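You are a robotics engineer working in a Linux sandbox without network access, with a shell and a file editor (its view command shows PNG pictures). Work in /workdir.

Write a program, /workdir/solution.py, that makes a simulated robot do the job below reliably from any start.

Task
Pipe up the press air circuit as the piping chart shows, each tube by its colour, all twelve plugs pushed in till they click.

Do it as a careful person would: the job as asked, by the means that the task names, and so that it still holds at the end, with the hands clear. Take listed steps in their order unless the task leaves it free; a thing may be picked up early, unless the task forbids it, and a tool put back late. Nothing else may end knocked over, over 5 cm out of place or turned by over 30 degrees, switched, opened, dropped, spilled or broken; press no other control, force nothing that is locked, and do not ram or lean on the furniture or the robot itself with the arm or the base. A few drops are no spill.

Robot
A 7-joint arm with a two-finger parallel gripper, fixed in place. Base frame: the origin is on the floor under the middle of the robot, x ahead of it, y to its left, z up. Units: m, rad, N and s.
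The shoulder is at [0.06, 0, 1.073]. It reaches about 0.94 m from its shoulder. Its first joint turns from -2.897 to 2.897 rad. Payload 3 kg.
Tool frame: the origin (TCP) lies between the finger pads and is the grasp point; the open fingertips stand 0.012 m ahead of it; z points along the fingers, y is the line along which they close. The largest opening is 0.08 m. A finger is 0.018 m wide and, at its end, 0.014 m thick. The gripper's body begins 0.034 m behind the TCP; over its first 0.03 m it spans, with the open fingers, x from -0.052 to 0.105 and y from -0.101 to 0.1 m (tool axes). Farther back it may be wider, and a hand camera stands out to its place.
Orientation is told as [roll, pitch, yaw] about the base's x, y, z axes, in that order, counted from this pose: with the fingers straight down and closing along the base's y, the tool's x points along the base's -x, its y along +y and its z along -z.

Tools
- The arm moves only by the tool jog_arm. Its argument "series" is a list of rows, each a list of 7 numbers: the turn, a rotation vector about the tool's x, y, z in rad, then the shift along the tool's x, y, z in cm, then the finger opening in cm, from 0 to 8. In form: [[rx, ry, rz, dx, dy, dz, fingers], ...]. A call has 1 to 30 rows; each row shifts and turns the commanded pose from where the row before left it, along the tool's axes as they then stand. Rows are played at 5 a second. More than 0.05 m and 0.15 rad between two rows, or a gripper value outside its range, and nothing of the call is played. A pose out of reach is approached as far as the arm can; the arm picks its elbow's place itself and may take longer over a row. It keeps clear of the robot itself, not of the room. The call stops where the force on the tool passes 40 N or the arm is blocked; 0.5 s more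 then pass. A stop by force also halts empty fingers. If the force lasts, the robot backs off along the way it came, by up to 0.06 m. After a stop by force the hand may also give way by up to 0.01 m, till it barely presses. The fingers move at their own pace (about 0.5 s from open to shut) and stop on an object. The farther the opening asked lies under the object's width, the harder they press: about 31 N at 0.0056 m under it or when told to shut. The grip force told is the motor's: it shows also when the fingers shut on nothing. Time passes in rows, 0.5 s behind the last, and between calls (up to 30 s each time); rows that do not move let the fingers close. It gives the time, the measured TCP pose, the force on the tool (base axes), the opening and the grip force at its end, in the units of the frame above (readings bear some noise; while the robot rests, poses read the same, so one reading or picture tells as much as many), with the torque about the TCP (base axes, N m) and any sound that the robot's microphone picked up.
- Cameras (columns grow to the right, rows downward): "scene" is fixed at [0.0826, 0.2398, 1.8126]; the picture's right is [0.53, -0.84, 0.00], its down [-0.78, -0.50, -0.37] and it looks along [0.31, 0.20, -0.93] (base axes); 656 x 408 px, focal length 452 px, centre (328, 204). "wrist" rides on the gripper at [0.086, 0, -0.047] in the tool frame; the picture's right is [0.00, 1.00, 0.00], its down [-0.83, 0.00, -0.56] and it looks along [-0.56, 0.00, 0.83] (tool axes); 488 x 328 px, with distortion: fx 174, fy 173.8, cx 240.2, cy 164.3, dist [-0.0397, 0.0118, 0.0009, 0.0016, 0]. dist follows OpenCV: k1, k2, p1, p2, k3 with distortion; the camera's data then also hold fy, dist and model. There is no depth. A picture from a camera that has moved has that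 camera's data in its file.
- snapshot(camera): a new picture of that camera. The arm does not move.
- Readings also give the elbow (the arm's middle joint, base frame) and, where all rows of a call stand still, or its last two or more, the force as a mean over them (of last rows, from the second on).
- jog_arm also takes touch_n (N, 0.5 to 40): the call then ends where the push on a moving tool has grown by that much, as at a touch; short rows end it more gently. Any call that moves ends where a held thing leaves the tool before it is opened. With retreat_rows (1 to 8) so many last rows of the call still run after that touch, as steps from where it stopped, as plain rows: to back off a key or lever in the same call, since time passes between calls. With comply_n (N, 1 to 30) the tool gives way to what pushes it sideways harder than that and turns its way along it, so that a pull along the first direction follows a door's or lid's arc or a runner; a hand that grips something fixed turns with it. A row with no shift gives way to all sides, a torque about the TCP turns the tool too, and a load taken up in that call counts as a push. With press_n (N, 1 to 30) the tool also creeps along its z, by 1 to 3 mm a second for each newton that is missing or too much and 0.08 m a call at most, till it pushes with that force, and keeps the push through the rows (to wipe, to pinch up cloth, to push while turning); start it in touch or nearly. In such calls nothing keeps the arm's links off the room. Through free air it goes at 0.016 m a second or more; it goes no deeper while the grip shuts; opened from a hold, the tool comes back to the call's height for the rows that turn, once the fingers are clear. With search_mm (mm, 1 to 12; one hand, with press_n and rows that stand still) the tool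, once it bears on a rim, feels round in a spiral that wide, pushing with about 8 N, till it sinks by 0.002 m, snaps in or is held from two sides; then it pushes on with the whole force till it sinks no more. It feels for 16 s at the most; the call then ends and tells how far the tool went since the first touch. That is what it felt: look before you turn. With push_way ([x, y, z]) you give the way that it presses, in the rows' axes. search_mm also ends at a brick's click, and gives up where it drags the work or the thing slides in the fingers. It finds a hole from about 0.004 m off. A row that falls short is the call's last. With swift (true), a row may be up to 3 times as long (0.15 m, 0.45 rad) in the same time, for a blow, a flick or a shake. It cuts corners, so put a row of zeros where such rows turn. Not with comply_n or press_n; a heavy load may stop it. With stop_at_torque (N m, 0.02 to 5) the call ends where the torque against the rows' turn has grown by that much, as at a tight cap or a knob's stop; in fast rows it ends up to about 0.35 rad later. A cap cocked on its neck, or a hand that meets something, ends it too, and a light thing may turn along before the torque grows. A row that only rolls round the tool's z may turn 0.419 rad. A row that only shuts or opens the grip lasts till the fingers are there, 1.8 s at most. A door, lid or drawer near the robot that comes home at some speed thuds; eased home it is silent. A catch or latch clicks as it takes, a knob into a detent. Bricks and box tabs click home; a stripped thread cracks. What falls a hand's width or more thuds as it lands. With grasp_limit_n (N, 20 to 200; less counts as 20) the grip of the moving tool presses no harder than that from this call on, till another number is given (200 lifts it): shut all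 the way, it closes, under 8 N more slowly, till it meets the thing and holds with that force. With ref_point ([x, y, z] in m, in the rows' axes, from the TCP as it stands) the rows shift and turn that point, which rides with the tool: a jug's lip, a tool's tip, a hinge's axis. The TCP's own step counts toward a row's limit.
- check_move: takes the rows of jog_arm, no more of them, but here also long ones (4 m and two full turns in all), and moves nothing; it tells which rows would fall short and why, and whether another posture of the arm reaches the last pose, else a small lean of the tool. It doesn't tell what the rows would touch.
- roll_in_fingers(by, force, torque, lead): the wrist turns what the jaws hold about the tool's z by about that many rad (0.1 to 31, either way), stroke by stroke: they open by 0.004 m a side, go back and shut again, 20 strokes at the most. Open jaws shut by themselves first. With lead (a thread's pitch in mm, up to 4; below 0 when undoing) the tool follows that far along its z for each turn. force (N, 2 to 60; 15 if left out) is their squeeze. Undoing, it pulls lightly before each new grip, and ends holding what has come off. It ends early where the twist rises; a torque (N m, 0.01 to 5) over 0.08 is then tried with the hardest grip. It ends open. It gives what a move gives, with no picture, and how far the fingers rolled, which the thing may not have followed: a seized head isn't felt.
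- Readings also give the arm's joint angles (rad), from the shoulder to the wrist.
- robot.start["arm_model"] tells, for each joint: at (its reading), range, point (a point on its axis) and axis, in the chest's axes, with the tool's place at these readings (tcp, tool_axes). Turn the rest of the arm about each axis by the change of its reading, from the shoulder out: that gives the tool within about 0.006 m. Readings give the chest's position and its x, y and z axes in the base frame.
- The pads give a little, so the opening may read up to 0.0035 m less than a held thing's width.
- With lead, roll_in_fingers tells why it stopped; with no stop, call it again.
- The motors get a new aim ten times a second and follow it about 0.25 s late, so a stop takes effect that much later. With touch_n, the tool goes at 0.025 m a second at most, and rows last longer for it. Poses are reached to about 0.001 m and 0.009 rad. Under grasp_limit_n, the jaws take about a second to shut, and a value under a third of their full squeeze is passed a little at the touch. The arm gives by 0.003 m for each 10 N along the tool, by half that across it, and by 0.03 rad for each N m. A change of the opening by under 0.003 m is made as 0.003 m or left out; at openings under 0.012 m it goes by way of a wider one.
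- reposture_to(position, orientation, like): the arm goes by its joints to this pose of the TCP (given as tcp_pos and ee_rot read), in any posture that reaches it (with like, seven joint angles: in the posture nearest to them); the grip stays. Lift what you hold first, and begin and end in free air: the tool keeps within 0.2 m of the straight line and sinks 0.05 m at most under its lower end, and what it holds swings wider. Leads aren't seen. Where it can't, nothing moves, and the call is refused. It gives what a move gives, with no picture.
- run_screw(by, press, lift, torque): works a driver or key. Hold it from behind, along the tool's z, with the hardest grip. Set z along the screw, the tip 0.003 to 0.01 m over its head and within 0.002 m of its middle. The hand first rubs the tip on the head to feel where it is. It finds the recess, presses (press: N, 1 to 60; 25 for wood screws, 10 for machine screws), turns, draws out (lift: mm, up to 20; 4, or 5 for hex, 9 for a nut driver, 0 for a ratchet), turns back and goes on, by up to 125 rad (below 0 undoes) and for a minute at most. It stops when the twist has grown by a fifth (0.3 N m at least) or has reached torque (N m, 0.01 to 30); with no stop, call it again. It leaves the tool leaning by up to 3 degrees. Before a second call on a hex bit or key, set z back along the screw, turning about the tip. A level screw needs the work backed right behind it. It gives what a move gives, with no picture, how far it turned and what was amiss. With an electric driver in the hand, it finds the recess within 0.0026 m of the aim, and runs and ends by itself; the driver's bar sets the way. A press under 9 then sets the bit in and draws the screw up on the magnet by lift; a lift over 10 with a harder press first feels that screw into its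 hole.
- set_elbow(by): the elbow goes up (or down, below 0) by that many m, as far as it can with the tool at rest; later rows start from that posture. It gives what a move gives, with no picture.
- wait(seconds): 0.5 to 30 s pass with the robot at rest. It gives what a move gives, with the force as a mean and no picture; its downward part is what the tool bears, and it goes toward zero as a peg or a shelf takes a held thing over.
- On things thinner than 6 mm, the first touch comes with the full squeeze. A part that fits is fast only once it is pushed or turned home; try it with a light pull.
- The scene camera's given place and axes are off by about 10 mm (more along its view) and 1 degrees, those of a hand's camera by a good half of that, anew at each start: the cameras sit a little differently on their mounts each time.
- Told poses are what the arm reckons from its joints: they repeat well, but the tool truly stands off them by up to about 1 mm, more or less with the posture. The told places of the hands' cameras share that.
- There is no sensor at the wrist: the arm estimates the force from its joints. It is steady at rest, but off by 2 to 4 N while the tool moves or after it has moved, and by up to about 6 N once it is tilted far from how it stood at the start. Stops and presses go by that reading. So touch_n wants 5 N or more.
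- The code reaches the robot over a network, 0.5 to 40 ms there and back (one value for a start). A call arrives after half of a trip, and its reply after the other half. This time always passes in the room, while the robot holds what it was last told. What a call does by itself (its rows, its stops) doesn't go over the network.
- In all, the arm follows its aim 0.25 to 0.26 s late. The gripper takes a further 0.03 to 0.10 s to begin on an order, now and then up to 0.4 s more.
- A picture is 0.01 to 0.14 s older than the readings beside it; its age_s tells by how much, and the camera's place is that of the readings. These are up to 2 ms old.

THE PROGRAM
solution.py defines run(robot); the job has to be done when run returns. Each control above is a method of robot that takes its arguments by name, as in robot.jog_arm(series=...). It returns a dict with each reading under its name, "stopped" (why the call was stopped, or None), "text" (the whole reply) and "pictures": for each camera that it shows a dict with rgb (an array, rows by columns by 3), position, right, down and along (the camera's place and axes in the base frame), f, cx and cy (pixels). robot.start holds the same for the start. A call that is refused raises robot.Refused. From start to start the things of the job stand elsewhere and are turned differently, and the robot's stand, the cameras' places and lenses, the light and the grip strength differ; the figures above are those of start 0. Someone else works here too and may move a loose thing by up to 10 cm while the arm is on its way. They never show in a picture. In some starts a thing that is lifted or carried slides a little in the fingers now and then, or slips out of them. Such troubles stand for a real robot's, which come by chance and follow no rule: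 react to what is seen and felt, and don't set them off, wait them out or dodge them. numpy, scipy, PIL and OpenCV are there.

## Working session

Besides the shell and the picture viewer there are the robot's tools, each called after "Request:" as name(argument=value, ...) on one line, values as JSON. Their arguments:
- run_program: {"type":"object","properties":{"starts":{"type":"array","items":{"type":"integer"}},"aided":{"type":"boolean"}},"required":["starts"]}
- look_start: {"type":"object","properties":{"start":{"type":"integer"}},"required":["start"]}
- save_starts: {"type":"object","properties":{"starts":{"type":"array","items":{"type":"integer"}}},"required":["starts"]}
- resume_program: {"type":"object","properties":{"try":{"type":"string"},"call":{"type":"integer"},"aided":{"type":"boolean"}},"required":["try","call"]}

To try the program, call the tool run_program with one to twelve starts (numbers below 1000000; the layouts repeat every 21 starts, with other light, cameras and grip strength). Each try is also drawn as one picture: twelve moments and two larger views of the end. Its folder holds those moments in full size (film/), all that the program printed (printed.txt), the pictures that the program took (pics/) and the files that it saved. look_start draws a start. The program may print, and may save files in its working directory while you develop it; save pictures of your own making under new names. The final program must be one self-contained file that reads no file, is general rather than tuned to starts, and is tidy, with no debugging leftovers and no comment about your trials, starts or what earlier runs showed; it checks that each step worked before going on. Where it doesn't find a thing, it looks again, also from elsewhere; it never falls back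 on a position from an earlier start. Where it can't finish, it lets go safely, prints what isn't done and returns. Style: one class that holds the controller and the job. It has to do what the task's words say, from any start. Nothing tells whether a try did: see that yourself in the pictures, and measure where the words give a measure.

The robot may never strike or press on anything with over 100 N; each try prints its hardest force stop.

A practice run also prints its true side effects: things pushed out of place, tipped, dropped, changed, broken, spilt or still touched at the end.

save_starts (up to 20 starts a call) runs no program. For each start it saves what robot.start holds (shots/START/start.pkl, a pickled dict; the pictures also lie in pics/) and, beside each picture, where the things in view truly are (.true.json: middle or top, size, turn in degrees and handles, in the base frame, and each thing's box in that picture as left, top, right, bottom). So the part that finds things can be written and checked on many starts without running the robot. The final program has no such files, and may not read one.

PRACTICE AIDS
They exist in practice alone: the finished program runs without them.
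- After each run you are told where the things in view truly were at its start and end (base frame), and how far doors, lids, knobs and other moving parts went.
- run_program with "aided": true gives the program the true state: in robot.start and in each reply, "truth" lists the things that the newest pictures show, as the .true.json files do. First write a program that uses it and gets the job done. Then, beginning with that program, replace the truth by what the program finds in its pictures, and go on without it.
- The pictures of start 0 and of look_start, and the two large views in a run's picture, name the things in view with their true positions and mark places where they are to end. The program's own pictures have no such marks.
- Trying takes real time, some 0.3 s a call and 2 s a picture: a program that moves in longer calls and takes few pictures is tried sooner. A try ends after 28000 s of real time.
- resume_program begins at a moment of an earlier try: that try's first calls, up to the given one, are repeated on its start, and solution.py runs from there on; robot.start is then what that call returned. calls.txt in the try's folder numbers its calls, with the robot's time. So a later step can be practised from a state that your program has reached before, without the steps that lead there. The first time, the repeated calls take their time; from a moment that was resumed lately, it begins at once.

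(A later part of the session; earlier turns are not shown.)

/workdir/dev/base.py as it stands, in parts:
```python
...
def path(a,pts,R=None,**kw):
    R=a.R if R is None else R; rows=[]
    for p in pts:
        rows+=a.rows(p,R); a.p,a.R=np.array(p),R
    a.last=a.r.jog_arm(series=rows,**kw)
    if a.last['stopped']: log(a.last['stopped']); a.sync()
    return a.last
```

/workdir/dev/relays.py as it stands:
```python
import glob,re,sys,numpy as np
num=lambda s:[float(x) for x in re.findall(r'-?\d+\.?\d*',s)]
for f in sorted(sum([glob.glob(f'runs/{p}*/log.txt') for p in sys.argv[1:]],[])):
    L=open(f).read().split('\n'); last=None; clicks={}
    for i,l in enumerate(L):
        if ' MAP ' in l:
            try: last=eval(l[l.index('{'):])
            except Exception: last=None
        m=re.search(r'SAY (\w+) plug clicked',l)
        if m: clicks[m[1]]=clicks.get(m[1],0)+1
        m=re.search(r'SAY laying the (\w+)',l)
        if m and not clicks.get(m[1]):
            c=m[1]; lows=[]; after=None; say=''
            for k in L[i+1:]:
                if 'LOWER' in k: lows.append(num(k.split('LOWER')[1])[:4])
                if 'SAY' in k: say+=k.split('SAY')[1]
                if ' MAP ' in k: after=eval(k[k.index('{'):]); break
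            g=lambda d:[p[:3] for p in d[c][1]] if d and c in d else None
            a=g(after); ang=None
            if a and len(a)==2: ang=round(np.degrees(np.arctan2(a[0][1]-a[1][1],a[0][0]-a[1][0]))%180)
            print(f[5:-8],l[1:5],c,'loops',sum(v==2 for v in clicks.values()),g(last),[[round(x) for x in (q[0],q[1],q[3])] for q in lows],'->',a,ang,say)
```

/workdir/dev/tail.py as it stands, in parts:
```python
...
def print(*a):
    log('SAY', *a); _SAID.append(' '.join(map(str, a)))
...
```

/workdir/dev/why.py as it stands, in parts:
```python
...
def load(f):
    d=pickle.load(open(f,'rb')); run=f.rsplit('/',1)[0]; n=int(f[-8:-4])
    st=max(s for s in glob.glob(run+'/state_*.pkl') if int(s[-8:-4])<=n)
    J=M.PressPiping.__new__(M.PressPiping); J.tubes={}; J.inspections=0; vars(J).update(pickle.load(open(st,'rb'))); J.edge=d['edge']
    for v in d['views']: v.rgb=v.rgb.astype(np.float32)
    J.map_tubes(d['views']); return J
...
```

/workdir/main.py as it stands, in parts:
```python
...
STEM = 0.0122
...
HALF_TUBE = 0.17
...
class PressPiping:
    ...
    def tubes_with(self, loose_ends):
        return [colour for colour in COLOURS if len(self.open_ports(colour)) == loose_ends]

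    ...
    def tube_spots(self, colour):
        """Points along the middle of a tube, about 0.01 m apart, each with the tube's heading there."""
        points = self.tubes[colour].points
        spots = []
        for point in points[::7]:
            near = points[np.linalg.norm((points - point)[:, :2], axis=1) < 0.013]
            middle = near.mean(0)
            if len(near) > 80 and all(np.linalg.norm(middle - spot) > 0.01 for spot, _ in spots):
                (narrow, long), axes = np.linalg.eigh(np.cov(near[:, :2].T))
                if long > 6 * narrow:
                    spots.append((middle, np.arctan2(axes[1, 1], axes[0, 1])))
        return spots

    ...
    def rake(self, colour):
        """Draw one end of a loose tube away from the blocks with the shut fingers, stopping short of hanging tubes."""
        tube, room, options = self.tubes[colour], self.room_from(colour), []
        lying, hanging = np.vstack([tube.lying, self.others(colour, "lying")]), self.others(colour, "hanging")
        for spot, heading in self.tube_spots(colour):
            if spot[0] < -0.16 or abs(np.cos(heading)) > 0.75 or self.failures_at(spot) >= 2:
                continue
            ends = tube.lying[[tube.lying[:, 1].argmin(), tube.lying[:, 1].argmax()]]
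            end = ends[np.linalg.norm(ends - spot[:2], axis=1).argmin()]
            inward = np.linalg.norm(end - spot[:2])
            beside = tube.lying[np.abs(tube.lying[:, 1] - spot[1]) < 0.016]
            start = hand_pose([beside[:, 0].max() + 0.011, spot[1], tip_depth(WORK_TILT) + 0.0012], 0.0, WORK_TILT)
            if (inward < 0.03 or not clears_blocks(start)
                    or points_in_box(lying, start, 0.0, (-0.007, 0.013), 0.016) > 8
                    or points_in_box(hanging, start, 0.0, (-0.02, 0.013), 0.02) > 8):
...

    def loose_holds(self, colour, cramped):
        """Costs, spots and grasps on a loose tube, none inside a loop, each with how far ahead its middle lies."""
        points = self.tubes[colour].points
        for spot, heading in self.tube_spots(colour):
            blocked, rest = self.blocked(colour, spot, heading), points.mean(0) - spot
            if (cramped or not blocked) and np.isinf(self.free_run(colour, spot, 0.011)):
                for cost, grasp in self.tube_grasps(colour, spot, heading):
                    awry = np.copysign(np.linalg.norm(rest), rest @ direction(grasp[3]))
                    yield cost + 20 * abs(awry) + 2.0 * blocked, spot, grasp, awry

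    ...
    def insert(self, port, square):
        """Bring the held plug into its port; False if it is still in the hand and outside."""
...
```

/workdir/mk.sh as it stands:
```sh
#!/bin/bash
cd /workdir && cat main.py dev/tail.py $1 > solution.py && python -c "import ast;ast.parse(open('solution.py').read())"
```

View /workdir/v/a.png

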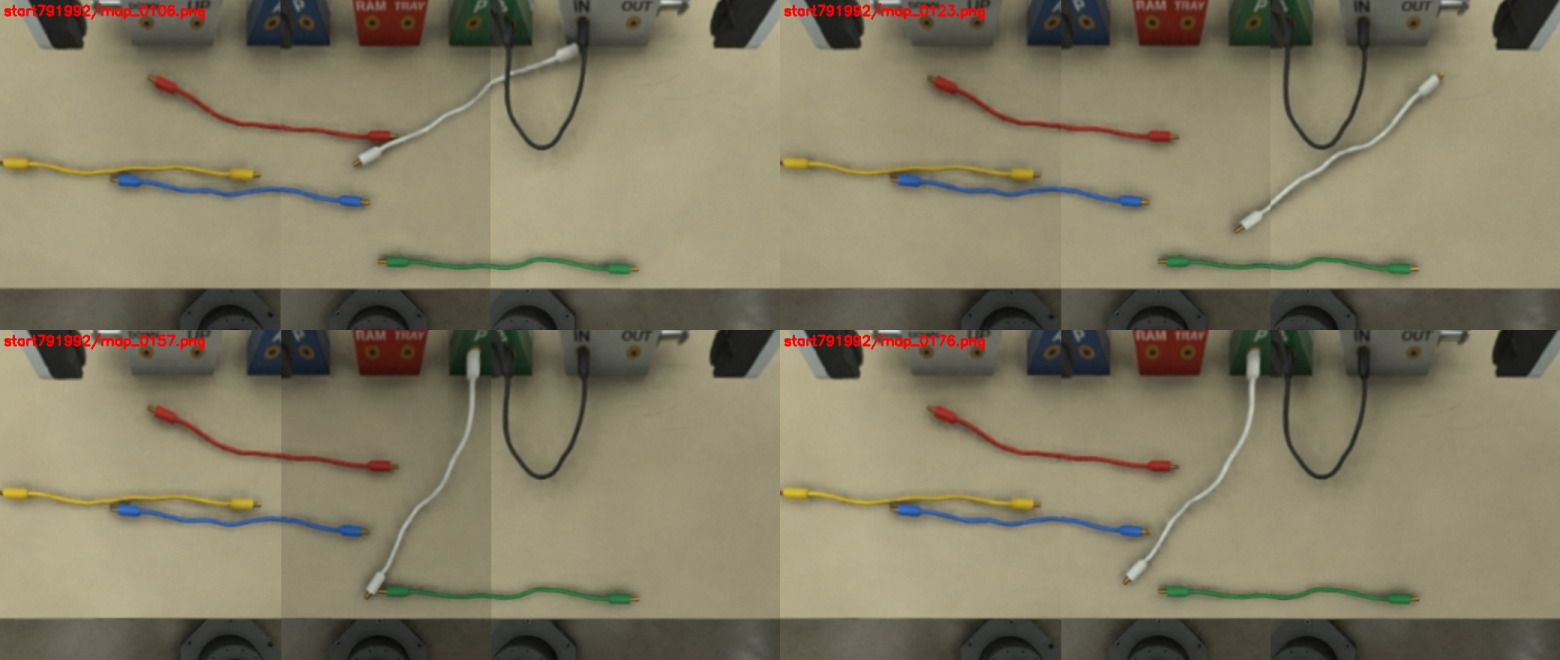

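```bash
cd /workdir && cat > dev/mid.py <<'E'
import glob,sys,numpy as np
sys.path.insert(0,'/workdir/dev'); from why import load
from multiprocessing import Pool
def job(f):
    J=load(f); out=[]
    for c in J.tubes_with(2):
        t=J.tubes[c]
        if not len(t.points): continue
        ms=[t.points[np.abs(np.linalg.norm(t.points-p.front,axis=1)-0.16).argmin()] for p in t.plugs]
        out.append((f[5:-4],c,len(ms),t.pieces,round(np.ptp(t.points[:,1])*1000),[round(1000*np.linalg.norm(m-t.points.mean(0))) for m in ms],round(1000*np.linalg.norm(ms[0]-ms[-1])) if ms else None))
    return out
if __name__=='__main__':
    fs=[]
    for d in glob.glob('runs/029_*')+glob.glob('runs/036_*')+glob.glob('runs/042_*')+glob.glob('runs/038_*'):
        s=sorted(glob.glob(d+'/survey_*.pkl')); fs+=s[0:8:3]
    R=sum(Pool(2).map(job,fs),[]); print(len(R))
    for r in R:
        if not r[5] or max(r[5])>20 or r[6]>15: print(r)
    print(np.percentile([r[6] for r in R if r[2]==2],[50,90,99]))
E
OMP_NUM_THREADS=1 python dev/mid.py
```

```text
333
('029_start42/survey_0031', 'black', 2, 1, 781, [30, 24], 6)
('029_start42/survey_0224', 'red', 2, 1, 299, [21, 21], 0)
('029_start42/survey_0224', 'blue', 2, 1, 296, [17, 21], 4)
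('029_start46/survey_0188', 'black', 2, 2, 324, [15, 128], 140)
('029_start48/survey_0031', 'black', 2, 1, 586, [16, 23], 8)
('029_start48/survey_0217', 'black', 1, 1, 138, [43], 0)
('029_start47/survey_0031', 'red', 1, 1, 197, [89], 0)
('029_start52/survey_0031', 'red', 1, 1, 258, [42], 0)
('029_start52/survey_0105', 'red', 1, 1, 252, [44], 0)
('029_start52/survey_0201', 'red', 1, 1, 255, [43], 0)
('029_start51/survey_0031', 'red', 1, 1, 213, [74], 0)
('029_start51/survey_0031', 'blue', 1, 1, 240, [34], 0)
('029_start49/survey_0031', 'white', 1, 1, 242, [58], 0)
('029_start49/survey_0108', 'white', 1, 2, 260, [31], 0)
('029_start49/survey_0193', 'white', 1, 2, 240, [42], 0)
('036_start47/survey_0031', 'red', 1, 1, 207, [84], 0)
('036_start48/survey_0031', 'black', 2, 1, 583, [21, 28], 7)
('036_start42/survey_0031', 'black', 2, 1, 783, [28, 23], 6)
('036_start52/survey_0031', 'red', 1, 1, 257, [42], 0)
('036_start52/survey_0106', 'red', 1, 1, 253, [44], 0)
('036_start52/survey_0210', 'red', 1, 1, 256, [42], 0)
('042_start791992/survey_0031', 'white', 1, 1, 248, [51], 0)
('042_start791992/survey_0106', 'white', 1, 1, 233, [52], 0)
('042_start8/survey_0033', 'yellow', 1, 2, 254, [32], 0)
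('042_start8/survey_0033', 'white', 2, 2, 324, [18, 24], 6)
('042_start8/survey_0099', 'yellow', 1, 2, 246, [38], 0)
('042_start8/survey_0195', 'yellow', 1, 2, 247, [39], 0)
('042_start47/survey_0031', 'red', 1, 1, 203, [86], 0)
('042_start6/survey_0033', 'black', 2, 1, 581, [15, 22], 7)
('038_start791992/survey_0031', 'white', 1, 1, 246, [55], 0)
('038_start791992/survey_0118', 'white', 1, 1, 242, [46], 0)
('038_start791992/survey_0213', 'white', 1, 1, 233, [50], 0)
[ 6.    9.   10.91]
```

```bash
cd /workdir && python - <<'E'
s=open('main.py').read()
def rep(a,b):
    global s
    assert s.count(a)==1,a
    s=s.replace(a,b)
rep('''    def loose_holds(self, colour, cramped):
''','''    def middle_of(self, colour):
        """The middle of a loose tube, measured from a plug where one shows, since its other end may be hidden."""
        tube = self.tubes[colour]
        if not tube.plugs:
            return tube.points.mean(0)
        reach = STEM + np.linalg.norm(tube.points - tube.plugs[0].front, axis=1)
        return tube.points[np.abs(reach - HALF_TUBE).argmin()]

    def loose_holds(self, colour, cramped):
''')
rep('''        points = self.tubes[colour].points
        for spot, heading in self.tube_spots(colour):
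            blocked, rest = self.blocked(colour, spot, heading), points.mean(0) - spot
''','''        for spot, heading in self.tube_spots(colour):
            blocked, rest = self.blocked(colour, spot, heading), self.middle_of(colour) - spot
''')
open('main.py','w').write(s)
E
awk 'length>120' main.py; sed -n '/def loose_places/,/# -- one plug/p' main.py; ./mk.sh
```

```text
    def loose_places(self, colour):
        """Costs and places for the middle of a loose tube that is laid along the row, well in from the table's edge."""
        room, line = self.room_from(colour), np.outer(np.linspace(-0.9, 0.9, 15), [0.0, HALF_TUBE, 0.0])
        for middle in level_grid((self.edge + 0.1, -0.16), (-0.28, 0.29), 0.0, 0.02).reshape(-1, 3):
            free = room(middle + line)
            yield -5 * (free[0] + free[-1] + free.mean()), middle

    def middle_of(self, colour):
        """The middle of a loose tube, measured from a plug where one shows, since its other end may be hidden."""
        tube = self.tubes[colour]
        if not tube.plugs:
            return tube.points.mean(0)
        reach = STEM + np.linalg.norm(tube.points - tube.plugs[0].front, axis=1)
        return tube.points[np.abs(reach - HALF_TUBE).argmin()]

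    def loose_holds(self, colour, cramped):
        """Costs, spots and grasps on a loose tube, none inside a loop, each with how far ahead its middle lies."""
        for spot, heading in self.tube_spots(colour):
            blocked, rest = self.blocked(colour, spot, heading), self.middle_of(colour) - spot
            if (cramped or not blocked) and np.isinf(self.free_run(colour, spot, 0.011)):
                for cost, grasp in self.tube_grasps(colour, spot, heading):
                    awry = np.copysign(np.linalg.norm(rest), rest @ direction(grasp[3]))
                    yield cost + 20 * abs(awry) + 2.0 * blocked, spot, grasp, awry

    def relay(self, colour, tries, cramped=False):
        """Take a loose tube near its middle and lay it where its plugs are free.

        It is carried hanging clear of the loops; its longer end comes down first and is paid out, so as not to fold.
        """
        places, plans = list(self.loose_places(colour)), []
        for cost, spot, grasp, awry in sorted(self.loose_holds(colour, cramped), key=lambda hold: hold[0])[:6]:
            for (crowding, middle), heading in product(places, (-np.pi / 2, np.pi / 2)):
                landing = at_height(hand_pose(middle, heading, 0.0), HALF_DROOP + abs(awry) + 0.01)
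                goal = at_height(shifted(landing, -awry * direction(heading)), grasp[2])
                way = [shifted(landing, 0.06 * UP), landing, landing, at_height(goal, HALF_DROOP)]
                effort = 0.15 * np.linalg.norm((goal - grasp)[:4])
                plans.append((cost + crowding + effort, spot, grasp, way, goal))
        return self.tidied.count((colour, "relay")) < tries and self.shift(colour, "relay", plans)

    def locate(self, colour, spot, grasp):
        """Where a tube truly runs past a spot, at whatever height, from where two sights of it cross."""
        cell = 0.0008
        grid = grid_round(spot, 0.14, 0.005, cell)
        across, heights, _ = level_grid((-0.035, 0.035), (0.0, 0.075), 0.0, cell).reshape(-1, 3).T
        section = spot * [1, 1, 0] + np.outer(across, sideways(grasp[3])) + np.outer(heights, UP)
        for view in self.side_views(spot, grasp, 0.11):
            cells = (along_rays(view.place, section, 0.005) - grid[0, 0])[:, :2] / cell
            mask = drop_specks(tube_masks(view, grid, self.edge)[colour], 80)
            section = section[ndimage.map_coordinates(mask, cells.T, order=0)]
        if len(section) < 10:
            raise Setback(f"the {colour} tube is not where it was seen")
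        nearest = section[np.linalg.norm(section - spot, axis=1).argmin()]
        return section[np.linalg.norm(section - nearest, axis=1) < 0.02].mean(0)

    def shift(self, colour, kind, plans):
        """Move a tube by the cheapest feasible plan (cost, spot, grasp, way, goal); False if there is none."""
        for _, spot, grasp, way, goal in sorted(plans, key=lambda plan: plan[0]):
            crossing = np.linspace(at_height(grasp, way[0][2]), way[0], 5)
            if self.reaches(goal) and all(map(clears_blocks, [*crossing, goal])):
                break
        else:
            return False
        print(f"laying the {colour} tube where its plugs are free")
        self.tidied.append((colour, kind))
        self.failed_spots.append(spot)
        self.opening = JAW
        grasp = self.descend(tube_grasp(self.locate(colour, spot, grasp), grasp[3]))
        if not 0.002 < self.set_fingers(0.0) < 0.008:
            raise Setback(f"the fingers did not get the {colour} tube alone")
        lift = max(way[0][2], grasp[2] + 0.005)
        self.move(at_height(grasp, lift), at_height(way[0], lift), *way[1:], shifted(goal, 0.022 * UP), step=0.03)
        self.lower(shifted(goal, 0.002 * UP))
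        self.let_go()
        return True

    # -- one plug
```

Request:
run_program(starts=[791992,42006,345260,495518,952332,899455,731561,344849,73468,157911,526129,142440])

```text
start 791992: the program ran to its end; ended at 767 s after 539 calls; force stops 0; side effects: none; picture: runs/043_start791992/film.png
truly, at the start (base frame, m): yellow air tube middle [0.216, 0.65, 0.744]; yellow plug middle [0.113, 0.763, 0.747], turned -139.0 degrees; yellow plug middle [0.32, 0.537, 0.747], turned 43.0 degrees; blue air tube middle [0.301, 0.525, 0.744]; blue plug middle [0.202, 0.643, 0.747], turned 40.0 degrees; blue plug middle [0.399, 0.407, 0.747], turned -141.0 degrees; red air tube middle [0.423, 0.596, 0.744]; red plug middle [0.325, 0.715, 0.747], turned -141.0 degrees; red plug middle [0.521, 0.479, 0.747], turned 40.0 degrees; green air tube middle [0.484, 0.203, 0.744]; green plug middle [0.378, 0.314, 0.747], turned 44.0 degrees; green plug middle [0.589, 0.091, 0.747], turned -138.0 degrees; black air tube middle [0.696, 0.196, 0.744]; black plug middle [0.561, 0.269, 0.747], turned 62.0 degrees; black plug middle [0.831, 0.122, 0.747], turned -119.0 degrees; white air tube middle [0.605, 0.409, 0.744]
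truly, at the end (base frame, m): yellow air tube middle [0.375, 0.604, 0.772]; yellow plug middle [0.478, 0.612, 0.776], turned 137.0 degrees; yellow plug middle [0.389, 0.7, 0.776], turned 134.0 degrees; blue air tube middle [0.469, 0.505, 0.77]; blue plug middle [0.503, 0.586, 0.776], turned -46.0 degrees; blue plug middle [0.559, 0.532, 0.776], turned -165.0 degrees; red air tube middle [0.343, 0.64, 0.769]; red plug middle [0.347, 0.743, 0.776], turned -49.0 degrees; red plug middle [0.452, 0.638, 0.776], turned -96.0 degrees; green air tube middle [0.683, 0.309, 0.772]; green plug middle [0.799, 0.29, 0.776], turned -29.0 degrees; green plug middle [0.668, 0.421, 0.776], turned 144.0 degrees; black air tube middle [0.665, 0.311, 0.767]; black plug middle [0.694, 0.396, 0.776], turned -42.0 degrees; black plug middle [0.758, 0.333, 0.776], turned 154.0 degrees; white air tube middle [0.555, 0.42, 0.769]
seated 12 calls 539 t 767 cpu 29 drawing the red tube away from the blocks|laying the black tube where its plugs are free|laying the white tube where its plugs are free|laying the white tube where its plugs are free|all twelve plugs are home

start 42006: the program ran to its end; ended at 700 s after 489 calls; force stops 0; side effects: none; picture: runs/043_start42006/film.png
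truly, at the start (base frame, m): yellow air tube middle [0.071, 0.604, 0.744]; yellow plug middle [-0.011, 0.734, 0.747], turned -149.0 degrees; yellow plug middle [0.153, 0.474, 0.747], turned 33.0 degrees; blue air tube middle [0.269, 0.534, 0.744]; blue plug middle [0.144, 0.623, 0.747], turned 55.0 degrees; blue plug middle [0.394, 0.445, 0.747], turned -126.0 degrees; red air tube middle [0.171, 0.569, 0.744]; red plug middle [0.08, 0.692, 0.747], turned -144.0 degrees; red plug middle [0.263, 0.446, 0.747], turned 37.0 degrees; green air tube middle [0.308, 0.249, 0.744]; green plug middle [0.212, 0.368, 0.747], turned 42.0 degrees; green plug middle [0.404, 0.129, 0.747], turned -144.0 degrees; black air tube middle [0.423, 0.276, 0.748]; black plug middle [0.269, 0.272, 0.752], turned -82.0 degrees; black plug middle [0.576, 0.274, 0.747], turned 88.0 degrees; white air tube middle [0.408, 0.275, 0.745]
truly, at the end (base frame, m): yellow air tube middle [0.233, 0.604, 0.771]; yellow plug middle [0.336, 0.612, 0.776], turned 74.0 degrees; yellow plug middle [0.248, 0.7, 0.776], turned 135.0 degrees; blue air tube middle [0.335, 0.499, 0.774]; blue plug middle [0.361, 0.586, 0.776], turned 135.0 degrees; blue plug middle [0.418, 0.532, 0.776], turned 135.0 degrees; red air tube middle [0.202, 0.64, 0.769]; red plug middle [0.311, 0.638, 0.776], turned 130.0 degrees; red plug middle [0.205, 0.742, 0.776], turned 136.0 degrees; green air tube middle [0.541, 0.31, 0.775]; green plug middle [0.657, 0.291, 0.776], turned 144.0 degrees; green plug middle [0.528, 0.422, 0.776], turned 139.0 degrees; black air tube middle [0.531, 0.305, 0.769]; black plug middle [0.553, 0.396, 0.776], turned 135.0 degrees; black plug middle [0.616, 0.333, 0.776], turned 135.0 degrees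; white air tube middle [0.419, 0.413, 0.774]
seated 12 calls 489 t 700 cpu 27 laying the blue tube where its plugs are free|laying the white tube where its plugs are free|laying the black tube where its plugs are free|all twelve plugs are home

start 345260: the program ran to its end; ended at 846 s after 558 calls; force stops 0; side effects: none; picture: runs/043_start345260/film.png
truly, at the start (base frame, m): yellow air tube middle [0.397, 0.256, 0.744]; yellow plug middle [0.412, 0.408, 0.747], turned 173.0 degrees; yellow plug middle [0.382, 0.103, 0.747], turned -5.0 degrees; blue air tube middle [0.589, 0.362, 0.744]; blue plug middle [0.533, 0.505, 0.747], turned 22.0 degrees; blue plug middle [0.645, 0.219, 0.747], turned -160.0 degrees; red air tube middle [0.627, 0.215, 0.747]; red plug middle [0.632, 0.368, 0.747], turned 178.0 degrees; red plug middle [0.634, 0.061, 0.747], turned 3.0 degrees; green air tube middle [0.422, -0.234, 0.744]; green plug middle [0.425, -0.081, 0.747], turned -1.0 degrees; green plug middle [0.419, -0.388, 0.747], turned 178.0 degrees; black air tube middle [0.542, -0.202, 0.744]; black plug middle [0.48, -0.062, 0.747], turned 24.0 degrees; black plug middle [0.603, -0.343, 0.747], turned -157.0 degrees; white air tube middle [0.589, -0.101, 0.744]
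truly, at the end (base frame, m): yellow air tube middle [0.591, 0.212, 0.772]; yellow plug middle [0.67, 0.145, 0.776], turned 90.0 degrees; yellow plug middle [0.67, 0.27, 0.776], turned 92.0 degrees; blue air tube middle [0.59, 0.075, 0.769]; blue plug middle [0.671, 0.031, 0.776], turned -91.0 degrees; blue plug middle [0.671, 0.109, 0.776], turned 109.0 degrees; red air tube middle [0.595, 0.252, 0.771]; red plug middle [0.671, 0.33, 0.776], turned 92.0 degrees; red plug middle [0.67, 0.181, 0.776], turned 87.0 degrees; green air tube middle [0.602, -0.213, 0.772]; green plug middle [0.67, -0.309, 0.776], turned -88.0 degrees; green plug middle [0.67, -0.125, 0.775], turned 140.0 degrees; black air tube middle [0.591, -0.2, 0.766]; black plug middle [0.671, -0.25, 0.776], turned -84.0 degrees; black plug middle [0.671, -0.161, 0.776], turned 92.0 degrees; white air tube middle [0.59, -0.045, 0.768]
seated 12 calls 558 t 846 cpu 32 drawing the red tube away from the blocks|drawing the red tube away from the blocks|laying the black tube where its plugs are free|laying the black tube where its plugs are free|laying the black tube where its plugs are free|laying the white tube where its plugs are free|laying the red tube where its plugs are free|all twelve plugs are home

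start 495518: the program ran to its end; ended at 615 s after 431 calls; force stops 0; side effects: none; picture: runs/043_start495518/film.png
truly, at the start (base frame, m): yellow air tube middle [0.182, 0.662, 0.744]; yellow plug middle [0.038, 0.717, 0.747], turned -112.0 degrees; yellow plug middle [0.325, 0.607, 0.747], turned 69.0 degrees; blue air tube middle [0.18, 0.607, 0.746]; blue plug middle [0.121, 0.749, 0.747], turned -151.0 degrees; blue plug middle [0.241, 0.467, 0.748], turned 8.0 degrees; red air tube middle [0.222, 0.553, 0.746]; red plug middle [0.077, 0.604, 0.748], turned -104.0 degrees; red plug middle [0.366, 0.499, 0.747], turned 64.0 degrees; green air tube middle [0.45, 0.25, 0.747]; green plug middle [0.378, 0.385, 0.747], turned -148.0 degrees; green plug middle [0.522, 0.114, 0.747], turned 24.0 degrees; black air tube middle [0.428, 0.26, 0.744]; black plug middle [0.286, 0.318, 0.747], turned 65.0 degrees; black plug middle [0.574, 0.212, 0.747], turned -107.0 degrees; white air tube middle [0.533, 0.297, 0.744]
truly, at the end (base frame, m): yellow air tube middle [0.304, 0.604, 0.772]; yellow plug middle [0.407, 0.612, 0.776], turned 121.0 degrees; yellow plug middle [0.319, 0.701, 0.776], turned 131.0 degrees; blue air tube middle [0.406, 0.497, 0.775]; blue plug middle [0.488, 0.531, 0.776], turned 138.0 degrees; blue plug middle [0.433, 0.587, 0.776], turned 136.0 degrees; red air tube middle [0.278, 0.635, 0.772]; red plug middle [0.276, 0.743, 0.776], turned 136.0 degrees; red plug middle [0.382, 0.638, 0.776], turned 133.0 degrees; green air tube middle [0.617, 0.305, 0.769]; green plug middle [0.598, 0.42, 0.776], turned 138.0 degrees; green plug middle [0.728, 0.291, 0.776], turned 131.0 degrees; black air tube middle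 [0.595, 0.31, 0.774]; black plug middle [0.686, 0.332, 0.776], turned 18.0 degrees; black plug middle [0.623, 0.396, 0.776], turned 137.0 degrees; white air tube middle [0.484, 0.42, 0.766]
seated 12 calls 431 t 615 cpu 24 all twelve plugs are home

start 952332: the program ran to its end; ended at 834 s after 578 calls; force stops 0; side effects: none; picture: runs/043_start952332/film.png
truly, at the start (base frame, m): yellow air tube middle [0.258, 0.539, 0.744]; yellow plug middle [0.116, 0.599, 0.747], turned -110.0 degrees; yellow plug middle [0.391, 0.465, 0.747], turned 56.0 degrees; blue air tube middle [0.153, 0.513, 0.744]; blue plug middle [0.057, 0.633, 0.747], turned 39.0 degrees; blue plug middle [0.248, 0.392, 0.747], turned -142.0 degrees; red air tube middle [0.193, 0.597, 0.748]; red plug middle [0.123, 0.734, 0.747], turned 25.0 degrees; red plug middle [0.265, 0.461, 0.747], turned -150.0 degrees; green air tube middle [0.404, 0.211, 0.744]; green plug middle [0.295, 0.319, 0.747], turned 46.0 degrees; green plug middle [0.513, 0.103, 0.747], turned -136.0 degrees; black air tube middle [0.49, 0.278, 0.744]; black plug middle [0.386, 0.391, 0.747], turned 43.0 degrees; black plug middle [0.593, 0.165, 0.747], turned -139.0 degrees; white air tube middle [0.556, 0.37, 0.744]
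truly, at the end (base frame, m): yellow air tube middle [0.269, 0.64, 0.772]; yellow plug middle [0.283, 0.736, 0.776], turned -46.0 degrees; yellow plug middle [0.371, 0.647, 0.776], turned -145.0 degrees; blue air tube middle [0.363, 0.541, 0.77]; blue plug middle [0.452, 0.566, 0.776], turned -49.0 degrees; blue plug middle [0.397, 0.622, 0.776], turned 132.0 degrees; red air tube middle [0.241, 0.671, 0.77]; red plug middle [0.346, 0.673, 0.776], turned -47.0 degrees; red plug middle [0.241, 0.778, 0.776], turned -44.0 degrees; green air tube middle [0.576, 0.345, 0.772]; green plug middle [0.693, 0.326, 0.776], turned -38.0 degrees; green plug middle [0.562, 0.456, 0.776], turned -92.0 degrees; black air tube middle [0.56, 0.346, 0.767]; black plug middle [0.651, 0.368, 0.776], turned 5.0 degrees; black plug middle [0.588, 0.431, 0.776], turned 137.0 degrees; white air tube middle [0.448, 0.455, 0.768]
seated 12 calls 578 t 834 cpu 34 drawing the white tube away from the blocks|laying the white tube where its plugs are free|laying the white tube where its plugs are free|laying the white tube where its plugs are free|laying the red tube where its plugs are free|laying the yellow tube where its plugs are free|laying the yellow tube where its plugs are free|all twelve plugs are home

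start 899455: the program ran to its end; ended at 699 s after 486 calls; force stops 0; side effects: none; picture: runs/043_start899455/film.png
truly, at the start (base frame, m): yellow air tube middle [0.169, 0.542, 0.744]; yellow plug middle [0.065, 0.655, 0.747], turned -138.0 degrees; yellow plug middle [0.273, 0.429, 0.747], turned 43.0 degrees; blue air tube middle [0.23, 0.598, 0.744]; blue plug middle [0.114, 0.698, 0.747], turned 50.0 degrees; blue plug middle [0.346, 0.497, 0.747], turned -132.0 degrees; red air tube middle [0.399, 0.575, 0.744]; red plug middle [0.275, 0.666, 0.747], turned -127.0 degrees; red plug middle [0.523, 0.485, 0.747], turned 54.0 degrees; green air tube middle [0.439, 0.271, 0.744]; green plug middle [0.334, 0.383, 0.747], turned 44.0 degrees; green plug middle [0.545, 0.16, 0.747], turned -138.0 degrees; black air tube middle [0.523, 0.399, 0.744]; black plug middle [0.413, 0.506, 0.747], turned 44.0 degrees; black plug middle [0.638, 0.297, 0.747], turned -132.0 degrees; white air tube middle [0.567, 0.375, 0.747]
truly, at the end (base frame, m): yellow air tube middle [0.339, 0.639, 0.77]; yellow plug middle [0.442, 0.647, 0.776], turned -26.0 degrees; yellow plug middle [0.354, 0.736, 0.776], turned 142.0 degrees; blue air tube middle [0.433, 0.541, 0.769]; blue plug middle [0.468, 0.623, 0.776], turned -47.0 degrees; blue plug middle [0.523, 0.567, 0.776], turned -166.0 degrees; red air tube middle [0.308, 0.676, 0.768]; red plug middle [0.417, 0.673, 0.776], turned 123.0 degrees; red plug middle [0.311, 0.778, 0.776], turned 139.0 degrees; green air tube middle [0.648, 0.345, 0.768]; green plug middle [0.763, 0.326, 0.776], turned 6.0 degrees; green plug middle [0.633, 0.456, 0.776], turned 145.0 degrees; black air tube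 middle [0.63, 0.345, 0.771]; black plug middle [0.659, 0.432, 0.776], turned -48.0 degrees; black plug middle [0.722, 0.368, 0.776], turned -168.0 degrees; white air tube middle [0.525, 0.449, 0.774]
seated 12 calls 486 t 699 cpu 28 drawing the red tube away from the blocks|laying the blue tube where its plugs are free|drawing the white tube away from the blocks|laying the black tube where its plugs are free|all twelve plugs are home

start 731561: the program ran to its end; ended at 739 s after 494 calls; force stops 0; side effects: none; picture: runs/043_start731561/film.png
truly, at the start (base frame, m): yellow air tube middle [0.172, 0.465, 0.744]; yellow plug middle [0.101, 0.601, 0.747], turned -154.0 degrees; yellow plug middle [0.243, 0.329, 0.747], turned 28.0 degrees; blue air tube middle [0.404, 0.375, 0.745]; blue plug middle [0.263, 0.434, 0.747], turned -113.0 degrees; blue plug middle [0.546, 0.315, 0.747], turned 51.0 degrees; red air tube middle [0.318, 0.58, 0.744]; red plug middle [0.2, 0.679, 0.747], turned -131.0 degrees; red plug middle [0.436, 0.482, 0.747], turned 50.0 degrees; green air tube middle [0.661, 0.097, 0.744]; green plug middle [0.55, 0.203, 0.747], turned 138.0 degrees; green plug middle [0.761, -0.019, 0.747], turned -174.0 degrees; black air tube middle [0.57, 0.271, 0.744]; black plug middle [0.466, 0.384, 0.747], turned 77.0 degrees; black plug middle [0.672, 0.156, 0.747], turned -140.0 degrees; white air tube middle [0.512, 0.113, 0.744]
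truly, at the end (base frame, m): yellow air tube middle [0.34, 0.498, 0.773]; yellow plug middle [0.443, 0.506, 0.776], turned 59.0 degrees; yellow plug middle [0.353, 0.594, 0.776], turned 131.0 degrees; blue air tube middle [0.434, 0.4, 0.769]; blue plug middle [0.523, 0.425, 0.776], turned 132.0 degrees; blue plug middle [0.468, 0.481, 0.776], turned 137.0 degrees; red air tube middle [0.315, 0.528, 0.772]; red plug middle [0.417, 0.532, 0.776], turned -49.0 degrees; red plug middle [0.311, 0.636, 0.776], turned -41.0 degrees; green air tube middle [0.648, 0.204, 0.776]; green plug middle [0.634, 0.315, 0.776], turned -51.0 degrees; green plug middle [0.764, 0.185, 0.776], turned -178.0 degrees; black air tube middle [0.638, 0.198, 0.769]; black plug middle [0.659, 0.29, 0.776], turned 139.0 degrees; black plug middle [0.722, 0.227, 0.776], turned 127.0 degrees; white air tube middle [0.519, 0.314, 0.769]
seated 12 calls 494 t 739 cpu 30 drawing the red tube away from the blocks|drawing the black tube away from the blocks|the fingers did not get down round the black plug; looking again|laying the red tube where its plugs are free|all twelve plugs are home

start 344849: the program ran to its end; ended at 709 s after 490 calls; force stops 0; side effects: none; picture: runs/043_start344849/film.png
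truly, at the start (base frame, m): yellow air tube middle [0.159, 0.706, 0.748]; yellow plug middle [0.008, 0.733, 0.747], turned 79.0 degrees; yellow plug middle [0.31, 0.683, 0.748], turned -72.0 degrees; blue air tube middle [0.116, 0.746, 0.745]; blue plug middle [-0.024, 0.81, 0.747], turned -115.0 degrees; blue plug middle [0.256, 0.684, 0.747], turned 65.0 degrees; red air tube middle [0.219, 0.602, 0.745]; red plug middle [0.133, 0.728, 0.75], turned 29.0 degrees; red plug middle [0.307, 0.475, 0.747], turned -144.0 degrees; green air tube middle [0.362, 0.316, 0.748]; green plug middle [0.219, 0.372, 0.747], turned -105.0 degrees; green plug middle [0.504, 0.258, 0.747], turned 61.0 degrees; black air tube middle [0.359, 0.327, 0.744]; black plug middle [0.283, 0.461, 0.747], turned 30.0 degrees; black plug middle [0.439, 0.196, 0.747], turned -148.0 degrees; white air tube middle [0.489, 0.459, 0.744]
truly, at the end (base frame, m): yellow air tube middle [0.239, 0.67, 0.774]; yellow plug middle [0.337, 0.683, 0.776], turned 137.0 degrees; yellow plug middle [0.247, 0.771, 0.776], turned 135.0 degrees; blue air tube middle [0.328, 0.576, 0.77]; blue plug middle [0.417, 0.602, 0.776], turned -42.0 degrees; blue plug middle [0.361, 0.657, 0.776], turned 133.0 degrees; red air tube middle [0.201, 0.711, 0.77]; red plug middle [0.206, 0.814, 0.776], turned -46.0 degrees; red plug middle [0.31, 0.708, 0.776], turned -49.0 degrees; green air tube middle [0.547, 0.376, 0.769]; green plug middle [0.527, 0.491, 0.776], turned 140.0 degrees; green plug middle [0.658, 0.362, 0.776], turned 130.0 degrees; black air tube middle [0.523, 0.38, 0.773]; black plug middle [0.552, 0.466, 0.776], turned -44.0 degrees; black plug middle [0.616, 0.404, 0.776], turned -173.0 degrees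; white air tube middle [0.413, 0.491, 0.769]
seated 12 calls 490 t 708 cpu 28 drawing the white tube away from the blocks|laying the green tube where its plugs are free|laying the blue tube where its plugs are free|all twelve plugs are home

start 73468: the program ran to its end; ended at 685 s after 482 calls; force stops 0; side effects: none; picture: runs/043_start73468/film.png
truly, at the start (base frame, m): yellow air tube middle [0.178, 0.462, 0.744]; yellow plug middle [0.054, 0.552, 0.747], turned -127.0 degrees; yellow plug middle [0.302, 0.371, 0.747], turned 54.0 degrees; blue air tube middle [0.321, 0.526, 0.744]; blue plug middle [0.233, 0.651, 0.747], turned 35.0 degrees; blue plug middle [0.409, 0.4, 0.747], turned -147.0 degrees; red air tube middle [0.287, 0.618, 0.745]; red plug middle [0.232, 0.761, 0.747], turned -158.0 degrees; red plug middle [0.34, 0.474, 0.747], turned 2.0 degrees; green air tube middle [0.464, 0.273, 0.744]; green plug middle [0.362, 0.388, 0.747], turned 45.0 degrees; green plug middle [0.555, 0.15, 0.747], turned -161.0 degrees; black air tube middle [0.552, 0.201, 0.748]; black plug middle [0.4, 0.22, 0.747], turned -92.0 degrees; black plug middle [0.704, 0.176, 0.747], turned 76.0 degrees; white air tube middle [0.595, 0.328, 0.744]
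truly, at the end (base frame, m): yellow air tube middle [0.304, 0.605, 0.767]; yellow plug middle [0.318, 0.701, 0.775], turned -35.0 degrees; yellow plug middle [0.407, 0.612, 0.776], turned -169.0 degrees; blue air tube middle [0.398, 0.505, 0.769]; blue plug middle [0.432, 0.587, 0.776], turned -45.0 degrees; blue plug middle [0.487, 0.531, 0.776], turned -170.0 degrees; red air tube middle [0.272, 0.64, 0.771]; red plug middle [0.381, 0.638, 0.776], turned 117.0 degrees; red plug middle [0.276, 0.743, 0.776], turned 136.0 degrees; green air tube middle [0.612, 0.31, 0.774]; green plug middle [0.598, 0.422, 0.776], turned -46.0 degrees; green plug middle [0.728, 0.291, 0.776], turned 161.0 degrees; black air tube middle [0.594, 0.312, 0.768]; black plug middle [0.686, 0.333, 0.776], turned 137.0 degrees; black plug middle [0.623, 0.396, 0.776], turned 133.0 degrees; white air tube middle [0.483, 0.42, 0.77]
seated 12 calls 482 t 685 cpu 26 drawing the white tube away from the blocks|laying the red tube where its plugs are free|all twelve plugs are home

start 157911: the program ran to its end; ended at 678 s after 472 calls; force stops 0; side effects: none; picture: runs/043_start157911/film.png
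truly, at the start (base frame, m): yellow air tube middle [0.166, 0.618, 0.744]; yellow plug middle [0.098, 0.756, 0.747], turned 27.0 degrees; yellow plug middle [0.241, 0.484, 0.747], turned -152.0 degrees; blue air tube middle [0.283, 0.521, 0.744]; blue plug middle [0.222, 0.661, 0.747], turned 20.0 degrees; blue plug middle [0.36, 0.388, 0.747], turned -147.0 degrees; red air tube middle [0.392, 0.636, 0.744]; red plug middle [0.278, 0.739, 0.747], turned -133.0 degrees; red plug middle [0.506, 0.534, 0.747], turned 48.0 degrees; green air tube middle [0.512, 0.326, 0.744]; green plug middle [0.444, 0.464, 0.747], turned 26.0 degrees; green plug middle [0.578, 0.188, 0.747], turned -159.0 degrees; black air tube middle [0.653, 0.214, 0.745]; black plug middle [0.518, 0.285, 0.747], turned 45.0 degrees; black plug middle [0.792, 0.148, 0.747], turned -114.0 degrees; white air tube middle [0.582, 0.253, 0.747]
truly, at the end (base frame, m): yellow air tube middle [0.34, 0.64, 0.771]; yellow plug middle [0.443, 0.648, 0.776], turned 132.0 degrees; yellow plug middle [0.354, 0.736, 0.776], turned 136.0 degrees; blue air tube middle [0.434, 0.541, 0.769]; blue plug middle [0.468, 0.622, 0.776], turned -55.0 degrees; blue plug middle [0.524, 0.567, 0.776], turned -115.0 degrees; red air tube middle [0.308, 0.676, 0.769]; red plug middle [0.416, 0.673, 0.776], turned 129.0 degrees; red plug middle [0.312, 0.778, 0.776], turned 129.0 degrees; green air tube middle [0.648, 0.346, 0.773]; green plug middle [0.634, 0.457, 0.776], turned -48.0 degrees; green plug middle [0.764, 0.326, 0.776], turned -113.0 degrees; black air tube middle [0.629, 0.347, 0.767]; black plug middle [0.659, 0.432, 0.776], turned -48.0 degrees; black plug middle [0.722, 0.369, 0.776], turned -46.0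 degrees; white air tube middle [0.519, 0.455, 0.769]
seated 12 calls 472 t 678 cpu 24 drawing the red tube away from the blocks|all twelve plugs are home

start 526129: the program ran to its end; ended at 702 s after 465 calls; force stops 0; side effects: none; picture: runs/043_start526129/film.png
truly, at the start (base frame, m): yellow air tube middle [0.099, 0.626, 0.744]; yellow plug middle [0.011, 0.752, 0.747], turned -146.0 degrees; yellow plug middle [0.187, 0.5, 0.747], turned 37.0 degrees; blue air tube middle [0.248, 0.54, 0.744]; blue plug middle [0.125, 0.633, 0.747], turned 52.0 degrees; blue plug middle [0.374, 0.453, 0.747], turned -123.0 degrees; red air tube middle [0.274, 0.696, 0.744]; red plug middle [0.198, 0.829, 0.747], turned -148.0 degrees; red plug middle [0.34, 0.558, 0.747], turned 23.0 degrees; green air tube middle [0.511, 0.19, 0.744]; green plug middle [0.405, 0.302, 0.747], turned 44.0 degrees; green plug middle [0.616, 0.078, 0.747], turned -138.0 degrees; black air tube middle [0.558, 0.351, 0.744]; black plug middle [0.429, 0.434, 0.747], turned 63.0 degrees; black plug middle [0.68, 0.258, 0.747], turned -135.0 degrees; white air tube middle [0.617, 0.303, 0.747]
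truly, at the end (base frame, m): yellow air tube middle [0.269, 0.64, 0.767]; yellow plug middle [0.372, 0.647, 0.776], turned 129.0 degrees; yellow plug middle [0.283, 0.736, 0.776], turned 139.0 degrees; blue air tube middle [0.363, 0.54, 0.768]; blue plug middle [0.397, 0.622, 0.776], turned -41.0 degrees; blue plug middle [0.452, 0.566, 0.776], turned -95.0 degrees; red air tube middle [0.237, 0.676, 0.77]; red plug middle [0.346, 0.673, 0.776], turned -41.0 degrees; red plug middle [0.241, 0.779, 0.776], turned -141.0 degrees; green air tube middle [0.576, 0.345, 0.773]; green plug middle [0.563, 0.456, 0.776], turned -47.0 degrees; green plug middle [0.693, 0.326, 0.776], turned -86.0 degrees; black air tube middle [0.559, 0.346, 0.766]; black plug middle [0.588, 0.431, 0.776], turned 134.0 degrees; black plug middle [0.651, 0.368, 0.776], turned -166.0 degrees; white air tube middle [0.448, 0.455, 0.77]
seated 12 calls 465 t 702 cpu 26 drawing the red tube away from the blocks|drawing the black tube away from the blocks|laying the red tube where its plugs are free|all twelve plugs are home

start 142440: the program ran to its end; ended at 678 s after 462 calls; force stops 0; side effects: none; picture: runs/043_start142440/film.png
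truly, at the start (base frame, m): yellow air tube middle [0.123, 0.554, 0.744]; yellow plug middle [0.015, 0.663, 0.747], turned -136.0 degrees; yellow plug middle [0.231, 0.445, 0.747], turned 45.0 degrees; blue air tube middle [0.192, 0.684, 0.744]; blue plug middle [0.059, 0.761, 0.747], turned 60.0 degrees; blue plug middle [0.325, 0.608, 0.747], turned -121.0 degrees; red air tube middle [0.323, 0.725, 0.744]; red plug middle [0.227, 0.846, 0.747], turned -142.0 degrees; red plug middle [0.419, 0.605, 0.747], turned 39.0 degrees; green air tube middle [0.607, 0.226, 0.744]; green plug middle [0.549, 0.368, 0.747], turned 22.0 degrees; green plug middle [0.664, 0.083, 0.747], turned -159.0 degrees; black air tube middle [0.51, 0.292, 0.744]; black plug middle [0.41, 0.408, 0.747], turned 41.0 degrees; black plug middle [0.61, 0.176, 0.747], turned -140.0 degrees; white air tube middle [0.563, 0.402, 0.744]
truly, at the end (base frame, m): yellow air tube middle [0.304, 0.675, 0.77]; yellow plug middle [0.407, 0.683, 0.776], turned 131.0 degrees; yellow plug middle [0.318, 0.771, 0.776], turned 139.0 degrees; blue air tube middle [0.399, 0.577, 0.769]; blue plug middle [0.488, 0.602, 0.776], turned 59.0 degrees; blue plug middle [0.432, 0.657, 0.776], turned 147.0 degrees; red air tube middle [0.279, 0.705, 0.776]; red plug middle [0.382, 0.709, 0.776], turned -47.0 degrees; red plug middle [0.276, 0.813, 0.776], turned -45.0 degrees; green air tube middle [0.612, 0.381, 0.773]; green plug middle [0.598, 0.492, 0.776], turned -42.0 degrees; green plug middle [0.728, 0.361, 0.776], turned -57.0 degrees; black air tube middle [0.595, 0.382, 0.766]; black plug middle [0.686, 0.403, 0.776], turned -17.0 degrees; black plug middle [0.623, 0.467, 0.776], turned 157.0 degrees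; white air tube middle [0.483, 0.491, 0.77]
seated 12 calls 462 t 678 cpu 26 drawing the red tube away from the blocks|drawing the red tube away from the blocks|laying the red tube where its plugs are free|all twelve plugs are home
```

```bash
cd /workdir && cp main.py dev/main_043.py; python dev/relays.py 043 | cut -c1-220; grep -B8 -A6 "did not get down" runs/043_start731561/log.txt | cut -c1-330; grep -h "PUSH" runs/043_*/log.txt | python -c "
import sys,re,numpy as np
m=[max(map(int,re.findall(r'\|(-?\d+)\)',l))) for l in sys.stdin]; print(len(m),np.percentile(m,[50,90,99,100]))"; grep -c "PUSH False" runs/043_*/log.txt | tr '\n' ' '; grep -h GAP runs/043_*/log.txt | awk '{print $NF}' | sort -n | uniq -c | tr '\n' ';'
```

```text
043_start142440  377 red loops 5 [(-184, 71, 246)] [[-135, 158, 64], [-206, 162, 90]] -> [(-196, 61, 270), (-204, 385, 90)] 91 
043_start344849  336 blue loops 4 [(-176, 489, 108), (-60, 186, 300)] [[-126, 336, -58], [-207, 16, -90]] -> [(-232, -144, 264), (-183, 170, 84)] 81 
043_start345260  181 white loops 1 [(-119, 47, 102)] [[-111, -24, 91], [-187, -34, 90]] -> [(-193, -283, 264), (-191, 36, 96)] 90 
043_start345260  198 red loops 1 [(-152, 361, 96), (-103, 41, 282)] [[-126, 161, 105], [-207, 235, 90]] -> [(-187, 116, 276), (-223, 438, 96)] 96 
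043_start42006   98 blue loops 1 [(-138, 285, 102), (-82, -32, 282)] [[-115, 127, 114], [-207, -164, 90]] -> [(-245, -8, 108), (-169, -322, 282)] 104 
043_start526129  378 red loops 5 [(-162, 84, 252)] [[-141, 145, 63], [-208, 149, 90]] -> [(-204, 85, 276), (-199, 408, 84)] 89 
043_start731561  273 red loops 3 [(-166, 436, 108), (-43, 142, 300)] [[-122, 289, 120], [-167, 4, 90]] -> [(-143, -163, 276), (-185, 153, 96)] 98 
043_start73468  395 red loops 5 [(-187, 89, 246), (-47, 381, 59)] [[-158, 173, 71], [-208, 191, 90]] -> [(-202, 425, 84), (-204, 102, 276)] 90 
043_start791992  149 white loops 1 [(-158, 34, 119)] [[-112, -57, -56], [-207, -144, -90]] -> [(-218, -365, 264), (-198, -42, 90)] 86 
043_start899455  330 black loops 4 [(-166, 63, 90), (-115, -254, 288)] [[-167, 25, 90], [-227, -140, 90]] -> [(-213, -428, 270), (-222, -102, 90)] 92 
[ 112  182.0]  PUSH True 25.0 (-10.2 0.1 -0.6|9) (-9.4 0.1 -0.8|12) (-8.6 0.3 -0.4|15) (-8.4 0.3 -0.4|15) (-6.2 0.1 -0.5|16) (-5.0 0.1 -0.3|15) (-5.0 0.1 -0.5|5)
[ 112  182.0] INSERTED True True
[ 112  182.0] SAY blue plug clicked into ram valve P
[ 114  184.9] SURVEY [ 1.38  0.49 -0.45  2.17  0.61  0.24 -0.34]
[ 120  192.8] MAP -0.327 {'red': (1, [(-166, 436, 108, 1.37), (-42, 141, 300, 1.12)]), 'yellow': (1, [(-179, 454, 72, 1.37), (-275, 141, 258, 1.34)]), 'green': (1, [(-155, -472, 264, 1.27), (-145, -146, 96, 1.15)]), 'black': (1, [(-113, -283, 276, 1.39), (-139, 38, 90, 1.32)]), 'white': (1, [(-180, -42, 72, 1.37), (-296, -343, 2
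[ 120  192.8] MEASURE black [-113.75 -283.93    7.  ] 276.0
[ 124  199.8] FIT [-113.25 -284.51    7.  ] [276.45   0.  ] 309 truth 
[ 127  205.8] LOWER [-115.3 -266.4   14.9  -83.5   18.9    0. ] [-0.8  0.1  4.2  0.3 -0.2 -0.1] [ 0.1 -0.4 -1.2] stopped in row 4: the force on the tool changed by as much a
[ 127  205.8] SAY the fingers did not get down round the black plug; looking again
[ 131  216.1] POSTURE [ 1.33  0.83 -1.03  2.11  0.81  0.52  0.49] [ 0.67 -0.35  0.    2.36  0.01  1.13 -0.12] [-200.3   -0.9  360.6    0.1   -0.4    0.4] None
[ 131  216.1] SURVEY [ 0.67 -0.35  0.    2.36  0.01  1.13 -0.12]
[ 137  224.4] MAP -0.327 {'red': (1, [(-166, 436, 108, 1.33), (-45, 140, 294, 1.07)]), 'yellow': (1, [(-179, 454, 72, 1.39), (-276, 142, 252, 1.36)]), 'green': (1, [(-155, -471, 264, 1.29), (-142, -144, 90, 1.09)]), 'black': (1, [(-112, -284, 276, 1.39), (-139, 38, 90, 1.33)]), 'white': (1, [(-180, -42, 72, 1.36), (-297, -343, 2
[ 137  224.4] MEASURE black [-112.75 -284.93    7.  ] 276.0
[ 141  231.4] FIT [-112.94 -284.49    7.  ] [276.99   0.  ] 334 truth 
[ 143  235.8] LOWER [-115.2 -266.4   14.9  -83.    18.9    0. ] [-0.3  0.5 -0.1 -0.1 -0.1  0.1] [0.7 0.6 0.7] 
148 [16.   20.   28.59 31.  ]
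runs/043_start142440/log.txt:0 runs/043_start157911/log.txt:1 runs/043_start344849/log.txt:1 runs/043_start345260/log.txt:0 runs/043_start42006/log.txt:0 runs/043_start495518/log.txt:0 runs/043_start526129/log.txt:0 runs/043_start731561/log.txt:0 runs/043_start73468/log.txt:1 runs/043_start791992/log.txt:1 runs/043_start899455/log.txt:0 runs/043_start952332/log.txt:0       1 -1.5;     17 -1.0;     43 -0.5;     64 0.0;     84 0.5;     26 1.0;      5 1.5;      3 3.0;      1 3.5;
```

```bash
cd /workdir && cp main.py solution.py && cmp main.py solution.py && grep -n "open(\|pickle\|imwrite\|truth" solution.py; python - <<'E'
import glob,random
tried={int(d.split('start')[1]) for d in glob.glob('/workdir/runs/*_start*')}
random.seed(77); out={}
for l in range(21):
    while True:
        s=random.randrange(100,47000)*21+l
        if s not in tried: break
    out[l]=s
first=[0,2,4,7,9,11,12,14,17]; print([out[l] for l in first]); print([out[l] for l in range(21) if l not in first])
E
```

```text
[349902, 273653, 267880, 657517, 843453, 202304, 767142, 911981, 387383]
[450619, 333063, 160445, 404403, 769910, 329395, 870043, 691083, 5455, 41136, 686320, 239756]
```

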